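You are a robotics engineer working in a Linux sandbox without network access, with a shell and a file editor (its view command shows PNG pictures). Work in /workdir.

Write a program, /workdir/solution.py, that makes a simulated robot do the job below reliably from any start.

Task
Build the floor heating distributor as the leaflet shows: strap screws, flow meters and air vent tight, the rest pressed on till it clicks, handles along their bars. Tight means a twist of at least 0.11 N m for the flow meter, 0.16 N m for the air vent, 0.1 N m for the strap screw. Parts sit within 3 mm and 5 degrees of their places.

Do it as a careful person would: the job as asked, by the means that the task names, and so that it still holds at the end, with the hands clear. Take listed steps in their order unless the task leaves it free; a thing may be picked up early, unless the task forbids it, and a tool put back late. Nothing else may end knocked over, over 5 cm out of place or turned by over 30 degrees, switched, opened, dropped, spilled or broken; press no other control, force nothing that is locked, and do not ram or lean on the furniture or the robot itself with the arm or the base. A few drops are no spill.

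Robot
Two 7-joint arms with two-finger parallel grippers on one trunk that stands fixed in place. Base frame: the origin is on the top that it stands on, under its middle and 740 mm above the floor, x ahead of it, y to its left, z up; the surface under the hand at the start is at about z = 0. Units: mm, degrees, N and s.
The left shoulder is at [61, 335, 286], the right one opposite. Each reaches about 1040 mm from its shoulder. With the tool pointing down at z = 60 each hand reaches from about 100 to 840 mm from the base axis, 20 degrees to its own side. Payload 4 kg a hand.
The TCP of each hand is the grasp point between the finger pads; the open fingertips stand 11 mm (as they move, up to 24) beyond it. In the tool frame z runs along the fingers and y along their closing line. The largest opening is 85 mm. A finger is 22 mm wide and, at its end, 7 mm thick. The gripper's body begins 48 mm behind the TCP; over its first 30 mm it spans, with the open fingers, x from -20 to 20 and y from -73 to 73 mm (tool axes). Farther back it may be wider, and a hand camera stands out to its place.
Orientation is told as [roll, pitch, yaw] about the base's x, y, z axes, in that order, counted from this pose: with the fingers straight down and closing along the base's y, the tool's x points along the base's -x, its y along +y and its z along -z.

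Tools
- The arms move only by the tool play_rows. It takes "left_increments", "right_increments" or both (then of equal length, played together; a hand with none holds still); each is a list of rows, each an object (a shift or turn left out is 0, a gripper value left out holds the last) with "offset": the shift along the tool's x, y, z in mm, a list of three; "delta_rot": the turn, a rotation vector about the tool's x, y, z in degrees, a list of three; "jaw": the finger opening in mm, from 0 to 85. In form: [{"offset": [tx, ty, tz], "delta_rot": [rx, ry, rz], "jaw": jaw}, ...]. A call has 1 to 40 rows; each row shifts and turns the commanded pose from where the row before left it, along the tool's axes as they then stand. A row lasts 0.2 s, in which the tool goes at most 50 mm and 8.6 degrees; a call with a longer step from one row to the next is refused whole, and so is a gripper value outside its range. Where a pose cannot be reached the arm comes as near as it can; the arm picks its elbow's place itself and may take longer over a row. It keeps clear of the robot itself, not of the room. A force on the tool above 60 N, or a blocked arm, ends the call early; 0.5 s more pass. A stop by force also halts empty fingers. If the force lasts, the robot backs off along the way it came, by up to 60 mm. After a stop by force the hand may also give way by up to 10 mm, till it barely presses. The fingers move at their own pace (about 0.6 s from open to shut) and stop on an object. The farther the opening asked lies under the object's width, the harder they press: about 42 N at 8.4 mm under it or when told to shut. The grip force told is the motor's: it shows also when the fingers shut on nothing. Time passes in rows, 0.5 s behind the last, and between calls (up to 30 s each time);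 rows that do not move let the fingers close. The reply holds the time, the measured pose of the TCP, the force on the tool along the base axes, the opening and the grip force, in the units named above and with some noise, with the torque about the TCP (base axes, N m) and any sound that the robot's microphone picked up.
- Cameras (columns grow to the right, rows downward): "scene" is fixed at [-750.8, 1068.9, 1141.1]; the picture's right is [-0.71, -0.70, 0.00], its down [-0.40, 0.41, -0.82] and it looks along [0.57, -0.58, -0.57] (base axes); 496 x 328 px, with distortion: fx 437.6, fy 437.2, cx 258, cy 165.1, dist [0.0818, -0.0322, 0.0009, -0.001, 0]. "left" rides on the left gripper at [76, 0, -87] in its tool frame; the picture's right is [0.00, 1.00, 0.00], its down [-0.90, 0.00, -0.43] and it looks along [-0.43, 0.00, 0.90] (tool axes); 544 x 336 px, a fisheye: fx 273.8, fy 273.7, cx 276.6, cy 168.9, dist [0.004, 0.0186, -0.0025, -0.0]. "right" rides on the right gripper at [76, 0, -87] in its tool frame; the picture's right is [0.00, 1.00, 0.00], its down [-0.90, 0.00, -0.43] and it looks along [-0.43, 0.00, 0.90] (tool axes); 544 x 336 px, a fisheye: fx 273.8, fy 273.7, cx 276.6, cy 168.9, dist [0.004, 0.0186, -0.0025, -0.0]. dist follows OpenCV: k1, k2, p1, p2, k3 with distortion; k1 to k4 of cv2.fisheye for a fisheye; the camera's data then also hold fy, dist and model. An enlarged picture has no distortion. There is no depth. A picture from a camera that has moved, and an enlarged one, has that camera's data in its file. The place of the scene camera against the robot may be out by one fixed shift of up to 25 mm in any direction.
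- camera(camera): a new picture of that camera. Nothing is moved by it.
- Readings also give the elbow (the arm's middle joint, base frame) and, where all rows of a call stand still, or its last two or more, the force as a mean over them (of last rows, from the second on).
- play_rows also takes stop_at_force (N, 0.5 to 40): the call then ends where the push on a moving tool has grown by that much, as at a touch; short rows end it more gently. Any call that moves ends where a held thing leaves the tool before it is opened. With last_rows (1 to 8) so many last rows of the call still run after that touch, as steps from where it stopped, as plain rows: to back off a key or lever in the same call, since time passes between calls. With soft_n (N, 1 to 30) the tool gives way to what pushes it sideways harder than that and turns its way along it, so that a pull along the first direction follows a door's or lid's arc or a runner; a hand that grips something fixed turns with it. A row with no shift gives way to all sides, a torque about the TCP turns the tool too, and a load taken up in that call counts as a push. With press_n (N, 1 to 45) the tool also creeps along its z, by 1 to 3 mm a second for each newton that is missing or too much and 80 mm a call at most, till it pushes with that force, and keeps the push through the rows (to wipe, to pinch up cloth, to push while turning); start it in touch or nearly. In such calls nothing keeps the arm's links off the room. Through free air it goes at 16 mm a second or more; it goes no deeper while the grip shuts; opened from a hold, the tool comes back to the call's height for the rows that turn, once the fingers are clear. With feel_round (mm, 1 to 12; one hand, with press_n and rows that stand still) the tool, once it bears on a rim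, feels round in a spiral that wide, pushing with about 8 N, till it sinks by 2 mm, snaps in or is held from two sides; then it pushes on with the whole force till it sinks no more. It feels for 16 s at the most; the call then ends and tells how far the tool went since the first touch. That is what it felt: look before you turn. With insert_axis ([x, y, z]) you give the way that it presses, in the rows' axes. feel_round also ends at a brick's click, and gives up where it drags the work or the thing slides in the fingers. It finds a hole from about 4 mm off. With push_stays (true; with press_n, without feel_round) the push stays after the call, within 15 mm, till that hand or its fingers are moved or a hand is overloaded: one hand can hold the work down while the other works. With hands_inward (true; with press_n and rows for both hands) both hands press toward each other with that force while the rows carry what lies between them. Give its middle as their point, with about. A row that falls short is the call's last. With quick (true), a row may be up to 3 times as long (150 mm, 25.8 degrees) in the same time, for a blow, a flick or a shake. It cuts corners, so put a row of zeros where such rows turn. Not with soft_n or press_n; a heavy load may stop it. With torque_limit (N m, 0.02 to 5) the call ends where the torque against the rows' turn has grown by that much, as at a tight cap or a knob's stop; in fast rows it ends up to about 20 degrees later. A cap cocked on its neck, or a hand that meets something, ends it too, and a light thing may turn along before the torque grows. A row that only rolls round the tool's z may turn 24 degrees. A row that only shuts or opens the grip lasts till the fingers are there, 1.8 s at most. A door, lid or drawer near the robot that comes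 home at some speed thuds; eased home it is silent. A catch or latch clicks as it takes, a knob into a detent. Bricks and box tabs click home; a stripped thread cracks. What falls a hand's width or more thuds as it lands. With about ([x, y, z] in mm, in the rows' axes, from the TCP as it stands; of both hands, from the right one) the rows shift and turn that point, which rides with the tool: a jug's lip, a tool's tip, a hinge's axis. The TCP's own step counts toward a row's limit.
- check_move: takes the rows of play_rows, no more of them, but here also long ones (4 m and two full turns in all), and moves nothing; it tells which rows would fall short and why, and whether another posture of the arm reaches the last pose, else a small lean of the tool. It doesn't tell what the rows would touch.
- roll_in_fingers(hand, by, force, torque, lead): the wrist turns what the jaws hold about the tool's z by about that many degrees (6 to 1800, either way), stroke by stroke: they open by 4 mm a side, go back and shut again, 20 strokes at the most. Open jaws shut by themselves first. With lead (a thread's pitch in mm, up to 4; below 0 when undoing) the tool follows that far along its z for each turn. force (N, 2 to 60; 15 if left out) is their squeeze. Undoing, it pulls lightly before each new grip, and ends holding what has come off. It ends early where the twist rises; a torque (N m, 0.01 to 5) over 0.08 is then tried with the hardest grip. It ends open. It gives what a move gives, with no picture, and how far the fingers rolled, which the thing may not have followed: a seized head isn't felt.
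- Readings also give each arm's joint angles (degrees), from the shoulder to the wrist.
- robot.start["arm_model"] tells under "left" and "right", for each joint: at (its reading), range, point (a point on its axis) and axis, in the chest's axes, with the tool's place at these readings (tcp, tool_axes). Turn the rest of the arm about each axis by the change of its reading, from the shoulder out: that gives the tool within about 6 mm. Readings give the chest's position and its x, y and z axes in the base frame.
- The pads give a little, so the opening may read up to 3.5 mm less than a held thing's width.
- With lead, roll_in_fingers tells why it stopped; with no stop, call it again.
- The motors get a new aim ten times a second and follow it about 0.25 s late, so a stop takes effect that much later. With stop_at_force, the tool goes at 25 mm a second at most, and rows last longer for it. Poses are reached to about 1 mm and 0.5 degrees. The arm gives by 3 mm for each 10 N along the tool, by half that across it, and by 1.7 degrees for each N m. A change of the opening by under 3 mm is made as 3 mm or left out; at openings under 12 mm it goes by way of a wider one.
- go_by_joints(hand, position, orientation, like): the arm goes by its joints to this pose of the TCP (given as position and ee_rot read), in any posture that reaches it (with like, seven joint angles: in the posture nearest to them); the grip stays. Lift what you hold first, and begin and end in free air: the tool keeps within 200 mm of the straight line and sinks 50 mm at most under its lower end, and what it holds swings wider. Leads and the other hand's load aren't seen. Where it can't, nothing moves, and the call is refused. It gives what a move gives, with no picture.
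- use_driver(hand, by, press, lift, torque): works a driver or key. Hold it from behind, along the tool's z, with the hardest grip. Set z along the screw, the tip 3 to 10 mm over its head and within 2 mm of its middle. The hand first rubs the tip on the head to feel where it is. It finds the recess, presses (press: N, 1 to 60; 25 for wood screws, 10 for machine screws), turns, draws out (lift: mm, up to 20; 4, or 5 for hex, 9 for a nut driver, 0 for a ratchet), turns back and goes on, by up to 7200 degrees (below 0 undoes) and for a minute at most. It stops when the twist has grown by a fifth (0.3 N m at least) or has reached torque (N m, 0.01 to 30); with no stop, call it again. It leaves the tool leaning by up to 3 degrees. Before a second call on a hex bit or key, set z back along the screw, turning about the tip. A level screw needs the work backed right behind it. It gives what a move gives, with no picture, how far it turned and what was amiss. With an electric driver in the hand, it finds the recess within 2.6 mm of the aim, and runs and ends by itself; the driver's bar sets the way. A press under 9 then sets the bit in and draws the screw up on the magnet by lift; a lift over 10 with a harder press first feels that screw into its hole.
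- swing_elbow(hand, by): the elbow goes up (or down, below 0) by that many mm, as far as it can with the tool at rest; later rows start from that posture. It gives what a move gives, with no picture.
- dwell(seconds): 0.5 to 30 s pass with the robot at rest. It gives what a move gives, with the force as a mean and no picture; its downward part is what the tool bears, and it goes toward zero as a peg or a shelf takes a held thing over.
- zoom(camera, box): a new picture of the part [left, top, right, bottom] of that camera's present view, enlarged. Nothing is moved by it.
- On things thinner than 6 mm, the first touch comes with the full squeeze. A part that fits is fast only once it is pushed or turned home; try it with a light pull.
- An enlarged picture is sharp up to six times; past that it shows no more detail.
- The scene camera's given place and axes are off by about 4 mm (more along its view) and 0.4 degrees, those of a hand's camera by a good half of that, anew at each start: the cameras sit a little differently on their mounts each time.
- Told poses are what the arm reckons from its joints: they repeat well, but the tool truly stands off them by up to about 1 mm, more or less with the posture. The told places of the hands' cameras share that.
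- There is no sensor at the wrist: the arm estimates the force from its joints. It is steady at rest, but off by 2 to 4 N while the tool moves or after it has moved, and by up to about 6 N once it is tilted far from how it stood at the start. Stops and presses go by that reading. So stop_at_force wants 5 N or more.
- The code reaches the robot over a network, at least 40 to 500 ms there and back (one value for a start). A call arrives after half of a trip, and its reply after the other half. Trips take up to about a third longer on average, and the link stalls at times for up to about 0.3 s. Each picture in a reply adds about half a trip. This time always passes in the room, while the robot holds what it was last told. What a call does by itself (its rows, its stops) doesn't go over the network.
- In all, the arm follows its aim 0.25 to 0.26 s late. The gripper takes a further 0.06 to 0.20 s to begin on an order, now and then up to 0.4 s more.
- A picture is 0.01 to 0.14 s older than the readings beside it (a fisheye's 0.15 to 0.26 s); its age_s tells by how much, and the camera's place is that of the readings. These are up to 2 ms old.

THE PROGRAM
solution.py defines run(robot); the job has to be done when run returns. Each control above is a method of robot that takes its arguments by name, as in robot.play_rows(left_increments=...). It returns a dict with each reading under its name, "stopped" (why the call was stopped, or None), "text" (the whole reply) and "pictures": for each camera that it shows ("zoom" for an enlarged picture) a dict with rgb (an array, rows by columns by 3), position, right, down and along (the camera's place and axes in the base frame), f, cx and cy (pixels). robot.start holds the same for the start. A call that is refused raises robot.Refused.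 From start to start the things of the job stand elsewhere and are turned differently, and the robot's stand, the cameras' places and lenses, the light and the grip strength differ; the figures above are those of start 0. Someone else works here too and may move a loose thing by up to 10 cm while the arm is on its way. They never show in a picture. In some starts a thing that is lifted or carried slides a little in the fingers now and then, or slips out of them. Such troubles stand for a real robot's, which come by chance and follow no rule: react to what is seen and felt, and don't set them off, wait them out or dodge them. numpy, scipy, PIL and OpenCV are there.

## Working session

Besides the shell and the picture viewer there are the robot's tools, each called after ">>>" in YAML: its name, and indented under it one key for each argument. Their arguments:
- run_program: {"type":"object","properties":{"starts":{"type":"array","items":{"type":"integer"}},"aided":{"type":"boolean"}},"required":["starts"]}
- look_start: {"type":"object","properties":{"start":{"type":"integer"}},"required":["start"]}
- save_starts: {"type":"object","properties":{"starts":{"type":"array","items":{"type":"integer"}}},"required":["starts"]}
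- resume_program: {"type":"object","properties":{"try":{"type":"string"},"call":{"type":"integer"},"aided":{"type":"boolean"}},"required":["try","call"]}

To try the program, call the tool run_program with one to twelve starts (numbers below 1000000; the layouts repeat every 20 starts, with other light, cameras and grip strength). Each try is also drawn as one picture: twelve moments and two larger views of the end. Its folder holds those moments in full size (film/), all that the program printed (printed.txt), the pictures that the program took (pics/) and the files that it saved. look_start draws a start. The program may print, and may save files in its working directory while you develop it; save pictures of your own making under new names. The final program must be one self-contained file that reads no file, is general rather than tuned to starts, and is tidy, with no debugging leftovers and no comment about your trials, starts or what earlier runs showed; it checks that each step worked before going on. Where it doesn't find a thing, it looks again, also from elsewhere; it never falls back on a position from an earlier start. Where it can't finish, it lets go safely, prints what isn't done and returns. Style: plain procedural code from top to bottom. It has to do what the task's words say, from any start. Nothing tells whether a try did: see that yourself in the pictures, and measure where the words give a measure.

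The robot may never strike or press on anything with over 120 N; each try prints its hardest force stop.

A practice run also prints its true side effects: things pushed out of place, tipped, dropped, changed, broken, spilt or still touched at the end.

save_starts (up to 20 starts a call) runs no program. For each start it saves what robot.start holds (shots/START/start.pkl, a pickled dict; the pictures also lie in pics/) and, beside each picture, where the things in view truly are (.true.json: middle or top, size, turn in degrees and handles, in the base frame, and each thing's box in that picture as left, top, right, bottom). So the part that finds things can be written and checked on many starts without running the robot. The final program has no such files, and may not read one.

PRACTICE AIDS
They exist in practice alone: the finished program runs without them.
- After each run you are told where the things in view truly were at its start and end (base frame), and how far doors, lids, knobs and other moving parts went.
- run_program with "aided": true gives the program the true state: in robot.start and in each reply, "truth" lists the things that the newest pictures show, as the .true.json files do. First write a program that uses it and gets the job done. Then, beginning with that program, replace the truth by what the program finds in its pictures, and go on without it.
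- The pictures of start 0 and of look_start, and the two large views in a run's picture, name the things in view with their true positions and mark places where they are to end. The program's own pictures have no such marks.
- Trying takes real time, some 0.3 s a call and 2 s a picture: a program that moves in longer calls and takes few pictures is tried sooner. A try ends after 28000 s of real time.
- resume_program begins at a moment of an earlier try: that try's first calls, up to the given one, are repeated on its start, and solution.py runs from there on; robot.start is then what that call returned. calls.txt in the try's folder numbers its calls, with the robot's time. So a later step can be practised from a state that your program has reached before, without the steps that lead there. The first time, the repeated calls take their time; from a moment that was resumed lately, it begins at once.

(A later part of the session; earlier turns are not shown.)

```bash
cd /workdir && cat t_shape1.py t_shape2.py t_shape3.py dev.py dv.py t_cal.py mont.py; cat shots/0/pics/*true.json | head -c 5000; ls shots/0 shots/0/pics
```

```text
from dv import *
a='runs/007_start0/pics/'; b='runs/005_start0/pics/'
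def plate(S=92,zp=12,zb=42,xe=78,w=7,x1=14.5,x2=34.5,z1=70,bi=2.5,br=4,x3=69.5,z3=57,cx=14,cw=9.6,zc=74,g0=10,g1=15,zg=76,gi=1.3,gr=3,zg0=64,hr=3.2,px=90,py=140):
    sh=[box((-px,px),(-py,py),(0,zp),'plate')]
    for y in (-S,S):
        sh+=[box((-xe,xe),(y-w,y+w),(zp,zb),'steel'),box((-cx,cx),(y-cw,y+cw),(zb,zc),'steel'),disc(hr,zc,'black',shift(0,y,0))]
        for s in (-1,1):
            sh+=[box((s*x1,s*x2),(y-w,y+w),(zb,z1),'steel',(bi,br)),box((s*x3,s*xe),(y-w,y+w),(zb,z3),'steel',(bi,br)),box((-cx,cx),(y+s*g0,y+s*g1),(zg0,zg),'steel',(gi,gr))]
    return sh
import inspect
P={k:float(v.default) for k,v in inspect.signature(plate).parameters.items()}
fs=sorted(glob.glob(a+'*zoom.png'))[:20]+[b+'005_zoom.png',b+'011_zoom.png',b+'018_zoom.png',b+'024_zoom.png',a+'091_zoom.png',a+'098_zoom.png']
vs=[view_of(f,CAL0) for f in fs]
g=[vs,shift(319.4,-40.2,0),(0,1,5)]
P['px']=95;P['py']=170
P=fit_shape(plate,P,list(P),[g],reaches=(1.5,1.2,0.8,0.6))
sheet([[overlay(vs[i],[(plate(**P),g[1])]) for i in r] for r in ((16,17,18,19),(20,23,24,25))],'tmp/a.png')
from dv import *
import inspect
a='runs/007_start0/pics/'; b='runs/005_start0/pics/'
AX=turn(Y,90)
def mk(kind):
  def bar(w=17,h=17,x0=-122,x1=146,rib=82,rt=1.2,rw=20.5,rb=-21,pitch=47,vr=14.7,vh=8,vb=1.2,nx=127,nr=6.8,nh=10,sx=-141,sr=9.5,sh=22,qw=4,qh=30,qb=2,hx0=-130,hr=19.7,cr=15.5,ex0=-163,ex1=-153,er=19.7,orr=10.5,oh=-39,lx=72,lh=4,c=1.0):
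    sec=[(sy*a_,sz*b_) for sy in (-1,1) for sz in (-1,1) for a_,b_ in ((w,h-c),(w-c,h))]
    s=[piece([(x,y,z) for x in (x0,x1) for y,z in sec],'steel')]
    for k in (-1,1):
        s+=[box((k*rib-rt,k*rib+rt),(-rw,rw),(rb,h-1.5),'steel'),box((-lx,lx),(k*(w-0.2),k*(w+0.1)),(-lh,lh),'blue')]
    for k in (-1,0,1):
        s+=[lathe([(h,vr),(h+vh-vb,vr),(h+vh,vr-vb)] if kind=='r' else [(h,nr),(h+nh-vb,nr),(h+nh,nr-vb)],'brass',at=shift(k*pitch,0,0)),lathe([(oh,orr),(-h,orr)],'brass',at=shift(k*pitch,0,0))]
    s+=[lathe([(h,nr),(h+nh-vb,nr),(h+nh,nr-vb)],'brass',at=shift(nx,0,0)),lathe([(0,sr),(sh,sr)],'steel',at=shift(sx,0,0)),box((sx-qw,sx+qw),(-qw,qw),(sh,qh),'brass',(1.2,qb))]
    H=AX@turn(Z,30)
    s+=[lathe([(hx0,hr),(x0,hr)],'brass',6,H),lathe([(ex1,cr),(hx0,cr)],'steel',at=AX),lathe([(ex0,er),(ex1,er)],'steel',6,H)]
    return s
  return bar
bar=mk('r')
P={k:float(v.default) for k,v in inspect.signature(bar).parameters.items()}
vs=[view_of(f,CAL0) for f in [b+'030_zoom.png',b+'036_zoom.png',b+'042_zoom.png',b+'048_zoom.png',a+'071_zoom.png',a+'077_zoom.png',a+'083_zoom.png']]
g=[vs,shift(353.5,-275,45),(0,1,2,5)]
P=fit_shape(bar,P,[k for k in P if k!='c'],[g],reaches=(2.5,1.5,1.2,0.8,0.6))
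ims=[overlay(v,[(bar(**P),g[1])]) for v in vs]
bar=mk('f')
vs=[view_of(f,CAL0) for f in [a+'090_zoom.png',a+'091_zoom.png',a+'097_zoom.png',a+'098_zoom.png']]
g=[vs,shift(175,99,39)@turn(Z,-61)@shift(8,0,0),(0,1,2,5)]
P=fit_shape(bar,P,['nr','nh','pitch','nx'],[g],reaches=(3,2.5,1.5,1.2,0.8,0.6))
ims+=[overlay(v,[(bar(**P),g[1])]) for v in vs[:1]]
sheet([ims[:4],ims[4:]],'tmp/a.png')
from dv import *
import inspect
a='runs/011_start0/pics/'; b='runs/005_start0/pics/'; c='runs/007_start0/pics/'
def D(fn): return {k:float(v.default) for k,v in inspect.signature(fn).parameters.items()}
def lying(x,y,z,yaw,tilt,L): return shift(x,y,z)@turn(Z,yaw)@turn(Y,tilt)@shift(0,0,-L/2)
def actuator(r0=18.3,z0=12,r1=20,z1=44.5,r2=16.5,z2=49,r3=11,z3=52):
    return [lathe([(0,r0),(z0,r0)],'grey'),lathe([(z0,r1),(z1,r1),(z2,r2)],'white'),lathe([(z2,r3),(z3,r3)],'blue')]
def meter(R=12.7,z0=13,r1=10,z1=24,r2=8,z2=28,r3=7.5,z3=57,r4=4.5,z4=61,s0=51.5,s1=54.5):
    return [lathe([(0,R),(z0,R)],'brass',6,turn(Z,30)),lathe([(z0,r1),(z1,r1),(z2,r2)],'black'),lathe([(z2,r3),(z3,r3),(z4,r4)],'white'),lathe([(s0,r3+.1),(s1,r3+.1)],'red')]
def vent(R=14.4,z0=13,r1=15.5,z1=43,r2=12,z2=47,r3=3.2,z3=53):
    return [lathe([(0,R),(z0,R)],'brass',6,turn(Z,30)),lathe([(z0,r1),(z1,r1),(z2,r2)],'brass'),lathe([(z2,r3),(z3,r3)],'brass')]
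def ring(r=14.3,h=15,ri=10.7): return [lathe([(0,r),(h,r)],'red'),disc(ri,h,'any')]
def thermo(r0=12,z0=12,r1=18,z1=26): return [lathe([(0,r0),(z0,r0)],'black'),lathe([(z0,r1),(z1,r1)],'white')]
def screw(r=2.9,L=16,R=5.5,h=3,R2=4,h2=4): return [lathe([(0,r-.7),(1,r),(L,r)],'steel'),lathe([(L,R),(L+h,R),(L+h2,R2)],'steel')]
def handle(w=8.7,h=14,t=3,x1=27,z0=3,z1=12,x2=18,zt=21):
    return [box((-w,w),(-w,w),(0,h),'blue')]+[piece([(s*x,y,z) for x,z in ((w,z0),(x1,z1),(x1,zt),(x2,zt),(w,h)) for y in (-t,t)],'blue') for s in (-1,1)]
def strap(w=9,L=73,h=15,t=5,lt=3.5,r=3.4): return [box((-w,w),(-L,L),(h-t,h),'steel'),disc(r,h,'any')]+[box((-w,w),(s*(L-lt),s*L),(0,h-t),'steel') for s in (-1,1)]
def centre(f,z):
    v=view_of(f); return on_plane(v,[[272,272]],z)[0]
jobs=[(actuator,[a+'006',a+'011',a+'016'],CAL0,lying(433,-357,20,13,90,52),(0,1,2,5)),
(meter,[a+'053',a+'058',a+'063',b+'084'],None,lying(315,339,10,84,96,61),(0,1,2,3,4,5)),
(vent,[a+'068',a+'073',b+'090'],None,lying(386,408,15.5,-31,90,53),(0,1,2,3,4,5)),
(ring,[a+'078',a+'083',b+'096'],None,shift(444,500,0),(0,1,2)),
(thermo,[a+'021',a+'026',b+'078',c+'104'],CAL0,shift(466,-438,0),(0,1,2)),
(screw,[a+'097',a+'101',b+'114'],None,lying(210,392,4,113,79,20),(0,1,2,3,4,5)),
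(handle,[a+'031',a+'036',a+'041',b+'072'],CAL0,shift(235,-347,0)@turn(Z,152),(0,1,2,5)),
(strap,[a+'046',b+'054',b+'060'],CAL0,shift(482,-115,0)@turn(Z,8),(0,1,2,5))]
ims=[]
for fn,fs,cal,pose,free in jobs:
    print(fn.__name__); P=D(fn); vs=[view_of(f+'_zoom.png',np.zeros(6) if cal is None else cal) for f in fs]
    for v in vs:   # per-view alignment first
        p2,s=fit([v],fn(**P),pose,(0,1),(6,5,4,2,1),axes=v['pose']); print('   off',(p2[:3,3]-pose[:3,3]).round(1),round(s,2))
        v['pose']=shift(*(pose[:3,3]-p2[:3,3]))@v['pose']
    g=[vs,pose,free]
    P=fit_shape(fn,P,list(P),[g],reaches=(2.5,1.5,1.2,0.8,0.6))
    ims+=[cv2.resize(overlay(v,[(fn(**P),g[1])]),None,fx=.7,fy=.7,interpolation=cv2.INTER_AREA) for v in vs[-3:-1]+vs[-1:]][::2]
sheet([ims[:6],ims[6:12],ims[12:]],'tmp/a.png')
import json,glob,cv2,numpy as np,os,sys
def load(f):
    d=json.load(open(f[:-4]+'.json')); d['rgb']=cv2.imread(f)[:,:,::-1].copy()
    for k in ('position','right','down','along'): d[k]=np.array(d[k],float)
    d['file']=f
    return d
from scipy.spatial.transform import Rotation as Rot
CAL0=np.array([-0.13,-1.19,-0.53,0.03,-0.06,-0.08])
def proj(p,P,c=np.zeros(6)):
    A=np.array([p['right'],p['down'],p['along']])
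    q=(np.atleast_2d(P)-p['position'])@A.T
    q=Rot.from_rotvec(c[3:],degrees=True).inv().apply(q-c[:3])
    return np.c_[p['cx']+p['f']*q[:,0]/q[:,2],p['cy']+p['f']*q[:,1]/q[:,2]]
def ortho(f,O,U,V,ur,vr,s,c=CAL0,step=10,gain=1.3):
    p=load(f); O,U,V=map(np.array,(O,U,V))
    us=np.arange(ur[0],ur[1],1/s); vs=np.arange(vr[1],vr[0],-1/s)
    uu,vv=np.meshgrid(us,vs); P=O+uu.reshape(-1,1)*U+vv.reshape(-1,1)*V
    uv=proj(p,P,c).reshape(*uu.shape,2).astype(np.float32)
    im=cv2.remap(p['rgb'][:,:,::-1].copy(),uv[...,0],uv[...,1],cv2.INTER_CUBIC)
    im=np.clip(im*gain,0,255).astype(np.uint8); ov=im.copy()
    for u in range(int(np.ceil(ur[0]/step))*step,int(ur[1]),step):
        x=int(round((u-ur[0])*s)); cv2.line(ov,(x,0),(x,im.shape[0]),(0,255,0),1); cv2.putText(im,str(u),(x+1,10),0,0.35,(0,255,255),1)
    for v in range(int(np.ceil(vr[0]/step))*step,int(vr[1]),step):
        y=int(round((vr[1]-v)*s)); cv2.line(ov,(0,y),(im.shape[1],y),(0,255,0),1); cv2.putText(im,str(v),(1,y-1),0,0.35,(0,255,255),1)
    return cv2.addWeighted(im,0.75,ov,0.25,0)
def sheet(rows,out):
    R=[]
    for r in rows:
        H=max(i.shape[0] for i in r); R.append(np.hstack([np.pad(i,((0,H-i.shape[0]),(0,4),(0,0))) for i in r]))
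    W=max(r.shape[1] for r in R); cv2.imwrite(out,np.vstack([np.pad(r,((0,4),(0,W-r.shape[1]),(0,0))) for r in R]))
from dev import *
exec(open('/workdir/src/a_geom.py').read()); exec(open('/workdir/src/b_fit.py').read())
def view_of(f,c=np.zeros(6)):
    p=load(f); T=np.eye(4); T[:3,:3]=Rot.from_matrix(np.array([p['right'],p['down'],p['along']]).T).as_matrix(); T[:3,3]=p['position']
    fr=np.zeros(p['rgb'].shape[:2],np.float32); fr[3:-3,3:-3]=1
    return dict(pose=T@shift(*c[:3])@turn(c[3:],1),f=p['f'],centre=np.array([p['cx'],p['cy']]),rgb=p['rgb'],gradients=gradients(p['rgb']),free=fr,file=f)
def overlay(view,items,s=1,gain=1.2):
    im=cv2.resize(np.clip(view['rgb'][:,:,::-1]*gain,0,255).astype(np.uint8),None,fx=s,fy=s)
    for shape,pose in items:
        eye=apply(inverse(pose),view['pose'][:3,3]); sc=view['f']/np.linalg.norm(eye)
        P,_=outline(shape,eye,3/sc/s)
        for u in project(view,apply(pose,P)):
            x,y=((u+0.5)*s-0.5).round().astype(int)
            if 0<=x<im.shape[1] and 0<=y<im.shape[0]: im[y,x]=(0,255,0)
    return im
def fit_shape(fn,params,freep,groups,reaches=(2,1.2,0.8,0.6),count=900,vshift=True):
    """groups: list of [views, pose, free dofs]; each view also gets a small image shift"""
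    params=dict(params)
    for reach in reaches:
        shape=fn(**params); alts=[fn(**{**params,k:params[k]+0.1}) for k in freep]
        found=[];slopes=[]; nv=sum(len(g[0]) for g in groups); nd=sum(len(g[2]) for g in groups)
        n=len(freep)+nd+2*nv; o=len(freep); vi=len(freep)+nd; info=[]
        for g in groups:
            views,pose,free=g; frame=shift(*pose[:3,3])
            for v in views:
                f=edge_search(v,shape,pose,reach,count); J=np.zeros((len(f['points']),n))
                eye=apply(inverse(pose),v['pose'][:3,3])
                L=apply(inverse(pose),f['points'])
                # attach each point to its nearest model edge
                E=np.concatenate([p['edges'] for p in shape]); a,b=E[:,0],E[:,1]
                t=np.clip(((L[:,None]-a)*(b-a)).sum(2)/((b-a)**2).sum(1),0,1); d=np.linalg.norm(L[:,None]-a-t[...,None]*(b-a),axis=2); k=d.argmin(1); t=t[np.arange(len(k)),k][:,None]
                pid=np.concatenate([[i]*len(p['edges']) for i,p in enumerate(shape)])
                for j,alt in enumerate(alts):
                    def mv(Q):
                        D=np.zeros_like(Q)
                        for i in set(pid[k]):
                            m=pid[k]==i; C=alt[i]['corners']; D[m]=C[np.linalg.norm(Q[m][:,None]-C,axis=2).argmin(1)]-Q[m]
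                        return D
                    dL=mv(a[k])*(1-t)+mv(b[k])*t
                    J[:,j]=((project(v,apply(pose,L+dL))-f['pixels'])*f['normal']).sum(1)/f['scale']*10
                if free: J[:,o:o+len(free)]=10*edge_slopes(v,f,[twisted(frame,0.1*np.eye(6)[k]) for k in free])
                J[:,vi:vi+2]=f['normal']; info.append((v,vi,f['scale'])); vi+=2
                found.append(f);slopes.append(J)
            o+=len(free)
        x=solve_edges(found,slopes,reach,np.r_[np.full(len(freep)+nd,0.3),np.full(2*nv,15. if vshift else 1e5)])
        for j,k in enumerate(freep): params[k]+=x[j]
        o=len(freep)
        for g in groups:
            tw=np.zeros(6); tw[list(g[2])]=x[o:o+len(g[2])]; o+=len(g[2]); g[1]=twisted(shift(*g[1][:3,3]),tw)@g[1]
        for v,i,sc in info: v['centre']=v['centre']+x[i:i+2]*sc
    print({k:round(float(v),2) for k,v in params.items()}, 'score',[round(float(edge_score([f])),2) for f in found])
    for g in groups: print(g[1][:3,3].round(2),rotvec(g[1]).round(2))
    return params
from dev import *
from scipy.optimize import least_squares
from scipy.spatial.transform import Rotation as Rot
fs=sorted(glob.glob('runs/007_start0/pics/*zoom.png'))[:16]
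obs=[]
def proj(p,P,c):
    A=np.array([p['right'],p['down'],p['along']])
    q=A@(P-p['position'])
    q=Rot.from_rotvec(c[3:],degrees=True).inv().apply(q-c[:3])
    return np.array([p['cx']+p['f']*q[0]/q[2],p['cy']+p['f']*q[1]/q[2]])
for i,f in enumerate(fs):
    p=load(f); g=p['rgb'].mean(2)
    u=proj(p,np.array([321,[-131,51][i%2],68.]),np.zeros(6))
    x0,y0=int(u[0])-35,int(u[1])-35
    w=g[y0:y0+70,x0:x0+70]
    m=(w<0.35*np.percentile(w,95)).astype(np.uint8)
    n,l,st,ce=cv2.connectedComponentsWithStats(m)
    if not [k for k in range(1,n) if 80<st[k,4]<1200]: print('skip',f,st[:,4]); continue
    k=min([k for k in range(1,n) if 80<st[k,4]<1200],key=lambda k:np.hypot(*(ce[k]-35)))
    pts=np.argwhere(l==k)[:,::-1].astype(np.int32); h=cv2.convexHull(pts); M=cv2.moments(h)
    obs.append((p,i%2,np.array([M['m10']/M['m00'],M['m01']/M['m00']])+[x0,y0]))
    print(f,p['position'],p['f'],u,obs[-1][2],st[k,4])
def res(x): return np.concatenate([(proj(p,x[6+3*k:9+3*k],x[:6])-u)/p['f']*200 for p,k,u in obs]+[x[:3]/30,x[3:6]/3])
r=least_squares(res,np.r_[np.zeros(6),321,-131,68,321,51,68],loss='soft_l1',f_scale=0.3)
print(r.x.round(2)); print(r.fun.round(2))
import cv2,numpy as np,glob,sys,os
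def mont(fs,out,cols=4,size=None,gain=1.0):
    ims=[]
    for f in fs:
        im=cv2.imread(f)
        if size: 
            s=size/max(im.shape[:2]); im=cv2.resize(im,None,fx=s,fy=s,interpolation=cv2.INTER_AREA)
        im=np.clip(im*gain,0,255).astype(np.uint8)
        cv2.putText(im,os.path.basename(f)[:-4],(4,14),0,0.45,(0,255,255),1)
        ims.append(im)
    H=max(i.shape[0] for i in ims);W=max(i.shape[1] for i in ims)
    rows=(len(ims)+cols-1)//cols
    M=np.zeros((rows*H,cols*W,3),np.uint8)
    for k,i in enumerate(ims): M[k//cols*H:k//cols*H+i.shape[0],k%cols*W:k%cols*W+i.shape[1]]=i
    cv2.imwrite(out,M)
if __name__=='__main__':
    a=sys.argv
    mont(a[4:],a[1],int(a[2]),int(a[3]) or None)
{"time_s": 0.0, "things": [{"name": "flow bar", "centre": [175.0, 99.0, 36.0], "size": [310.0, 40.0, 72.0], "yaw": -61.0, "tilt": 0, "foot_top_z": [0.0, 72.0], "box": [-15, -102, 129, 57]}, {"name": "return bar", "centre": [346.0, -275.0, 42.0], "size": [310.0, 40.0, 72.0], "yaw": 0.0, "tilt": 0, "foot_top_z": [6.0, 78.0], "box": [-44, 75, -12, 171]}, {"name": "bracket strap", "centre": [428.0, 118.0, 8.0], "size": [18.0, 146.0, 15.0], "yaw": -110.0, "tilt": 1, "foot_top_z": [0.0, 17.0], "box": [69, 81, 88, 162]}, {"name": "bracket strap", "centre": [482.0, -115.0, 8.0], "size": [18.0, 146.0, 15.0], "yaw": 8.0, "tilt": 0, "foot_top_z": [0.0, 15.0], "box": [-5, 143, 34, 163]}, {"name": "flow meter", "centre": [241.0, 284.0, 10.0], "size": [25.0, 25.0, 61.0], "yaw": -1.0, "tilt": 96, "foot_top_z": [-5.0, 26.0], "box": [130, -26, 161, 21]}, {"name": "flow meter", "centre": [315.0, 339.0, 10.0], "size": [25.0, 25.0, 61.0], "yaw": 84.0, "tilt": 96, "foot_top_z": [-5.0, 26.0], "box": [160, 29, 206, 52]}, {"name": "flow meter", "centre": [283.0, 422.0, 10.0], "size": [25.0, 25.0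, 61.0], "yaw": -78.0, "tilt": 96, "foot_top_z": [-5.0, 26.0], "box": [217, 2, 264, 26]}, {"name": "lock ring", "centre": [444.0, 500.0, 8.0], "size": [29.0, 29.0, 15.0], "yaw": -90.0, "tilt": 0, "foot_top_z": [0.0, 15.0], "box": [285, 115, 304, 136]}, {"name": "lock ring", "centre": [306.0, 520.0, 8.0], "size": [29.0, 29.0, 15.0], "yaw": -89.0, "tilt": 0, "foot_top_z": [0.0, 15.0], "box": [300, 22, 322, 42]}, {"name": "lock ring", "centre": [512.0, 243.0, 8.0], "size": [29.0, 29.0, 15.0], "yaw": -26.0, "tilt": 0, "foot_top_z": [0.0, 15.0], "box": [135, 156, 153, 175]}, {"name": "valve actuator", "centre": [433.0, -357.0, 20.0], "size": [40.0, 40.0, 52.0], "yaw": 13.0, "tilt": 90, "foot_top_z": [0.0, 40.0]}, {"name": "valve actuator", "centre": [314.0, -391.0, 20.0], "size": [40.0, 40.0, 52.0], "yaw": -123.0, "tilt": 90, "foot_top_z": [0.0, 40.0]}, {"name": "valve actuator", "centre": [285.0, -467.0, 20.0], "size": [40.0, 40.0, 52.0], "yaw": -40.0, "tilt": 90, "foot_top_z": [0.0, 40.0]}, {"name": "red valve handle", "centre": [553.0, 415.0, 11.0], "size": [54.0, 18.0, 21.0], "yaw": 56.0, "tilt": 0, "foot_top_z": [0.0, 21.0], "box": [226, 179, 256, 201]}, {"name": "blue valve handle", "centre": [235.0, -347.0, 11.0], "size": [54.0, 18.0, 21.0], "yaw": 152.0, "tilt": 0, "foot_top_z": [0.0, 21.0]}, {"name": "strap screw", "centre": [210.0, 392.0, 4.0], "size": [11.0, 11.0, 20.0], "yaw": 113.0, "tilt": 79, "foot_top_z": [-3.0, 12.0], "box": [211, -35, 227, -25]}]}{"time_s": 0.0, "things": [{"name": "flow bar", "centre": [175.0, 99.0, 36.0], "size": [310.0, 40.0, 72.0], "yaw": -61.0, "tilt": 0, "foot_top_z": [0.0, 72.0], "box": [269, -103, 504, 53]}, {"name": "return bar", "centre": [346.0, -275.0, 42.0], "size": [310.0, 40.0, 72.0], "yaw": 0.0, "tilt": 0, "foot_top_z": [6.0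, 78.0], "box": [68, -27, 165, 190]}, {"name": "bracket strap", "centre": [428.0, 118.0, 8.0], "size": [18.0, 146.0, 15.0], "yaw": -110.0, "tilt": 1, "foot_top_z": [0.0, 17.0], "box": [346, 89, 401, 178]}, {"name": "bracket strap", "centre": [482.0, -115.0, 8.0], "size": [18.0, 146.0, 15.0], "yaw": 8.0, "tilt": 0, "foot_top_z": [0.0, 15.0], "box": [183, 154, 273, 178]}, {"name": "flow meter", "centre": [241.0, 284.0, 10.0], "size": [25.0, 25.0, 61.0], "yaw": -1.0, "tilt": 96, "foot_top_z": [-5.0, 26.0], "box": [458, 9, 491, 56]}, {"name": "flow meter", "centre": [315.0, 339.0, 10.0], "size": [25.0, 25.0, 61.0], "yaw": 84.0, "tilt": 96, "foot_top_z": [-5.0, 26.0], "box": [474, 68, 503, 89]}, {"name": "flow meter", "centre": [283.0, 422.0, 10.0], "size": [25.0, 25.0, 61.0], "yaw": -78.0, "tilt": 96, "foot_top_z": [-5.0, 26.0], "box": [507, 56, 539, 82]}, {"name": "lock ring", "centre": [444.0, 500.0, 8.0], "size": [29.0, 29.0, 15.0], "yaw": -90.0, "tilt": 0, "foot_top_z": [0.0, 15.0], "box": [520, 143, 533, 159]}, {"name": "lock ring", "centre": [306.0, 520.0, 8.0], "size": [29.0, 29.0, 15.0], "yaw": -89.0, "tilt": 0, "foot_top_z": [0.0, 15.0], "box": [539, 80, 555, 98]}, {"name": "lock ring", "centre": [512.0, 243.0, 8.0], "size": [29.0, 29.0, 15.0], "yaw": -26.0, "tilt": 0, "foot_top_z": [0.0, 15.0], "box": [419, 172, 436, 190]}, {"name": "valve actuator", "centre": [433.0, -357.0, 20.0], "size": [40.0, 40.0, 52.0], "yaw": 13.0, "tilt": 90, "foot_top_z": [0.0, 40.0], "box": [77, 125, 107, 159]}, {"name": "valve actuator", "centre": [314.0, -391.0, 20.0], "size": [40.0, 40.0, 52.0], "yaw": -123.0, "tilt": 90, "foot_top_z": [0.0, 40.0], "box": [48, 59, 87, 99]}, {"name": "valve actuator", "centre": [285.0, -467.0, 20.0], "size": [40.0, 40.0, 52.0], "yaw": -40.0, "tilt": 90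, "foot_top_z": [0.0, 40.0], "box": [21, 47, 52, 89]}, {"name": "red valve handle", "centre": [553.0, 415.0, 11.0], "size": [54.0, 18.0, 21.0], "yaw": 56.0, "tilt": 0, "foot_top_z": [0.0, 21.0], "box": [480, 189, 496, 207]}, {"name": "blue valve handle", "centre": [235.0, -347.0, 11.0], "size": [54.0, 18.0, 21shots/0:
pics
start.pkl

shots/0/pics:
000_left.json
000_left.png
000_left.true.json
000_right.json
000_right.png
000_right.true.json
000_scene.json
000_scene.png
000_scene.true.json
```

View /workdir/start0/pics/000_scene.png

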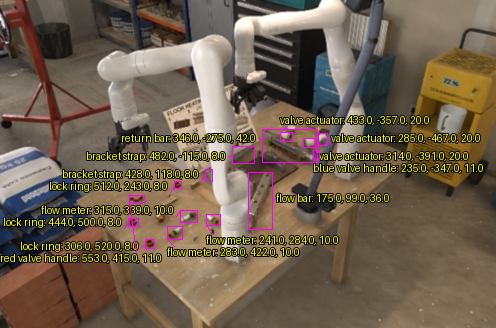

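```bash
cd /workdir && ls runs/004_start0/pics | head -50; ls runs/003_start0/pics | head -40; ls runs/005_start0/pics | grep png | wc -l; python3 mont.py tmp/a.png 4 400 runs/003_start0/pics/*zoom.png 2>&1 | tail -1
```

```text
000_left.json
000_left.png
000_right.json
000_right.png
000_scene.json
000_scene.png
002_right.json
002_right.png
003_zoom.json
003_zoom.png
004_zoom.json
004_zoom.png
005_zoom.json
005_zoom.png
006_zoom.json
006_zoom.png
007_zoom.json
007_zoom.png
008_zoom.json
008_zoom.png
009_zoom.json
009_zoom.png
010_zoom.json
010_zoom.png
011_zoom.json
011_zoom.png
012_zoom.json
012_zoom.png
013_zoom.json
013_zoom.png
015_zoom.json
015_zoom.png
000_left.json
000_left.png
000_right.json
000_right.png
000_scene.json
000_scene.png
002_right.json
002_right.png
003_zoom.json
003_zoom.png
004_zoom.json
004_zoom.png
005_zoom.json
005_zoom.png
006_zoom.json
006_zoom.png
007_zoom.json
007_zoom.png
008_zoom.json
008_zoom.png
009_zoom.json
009_zoom.png
010_zoom.json
010_zoom.png
011_zoom.json
011_zoom.png
23
```

```bash
cd /workdir && python3 mont.py tmp/a.png 4 480 runs/004_start0/pics/*zoom.png; python3 mont.py tmp/b.png 5 380 runs/005_start0/pics/*zoom.png
```

```text
(no output)
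```

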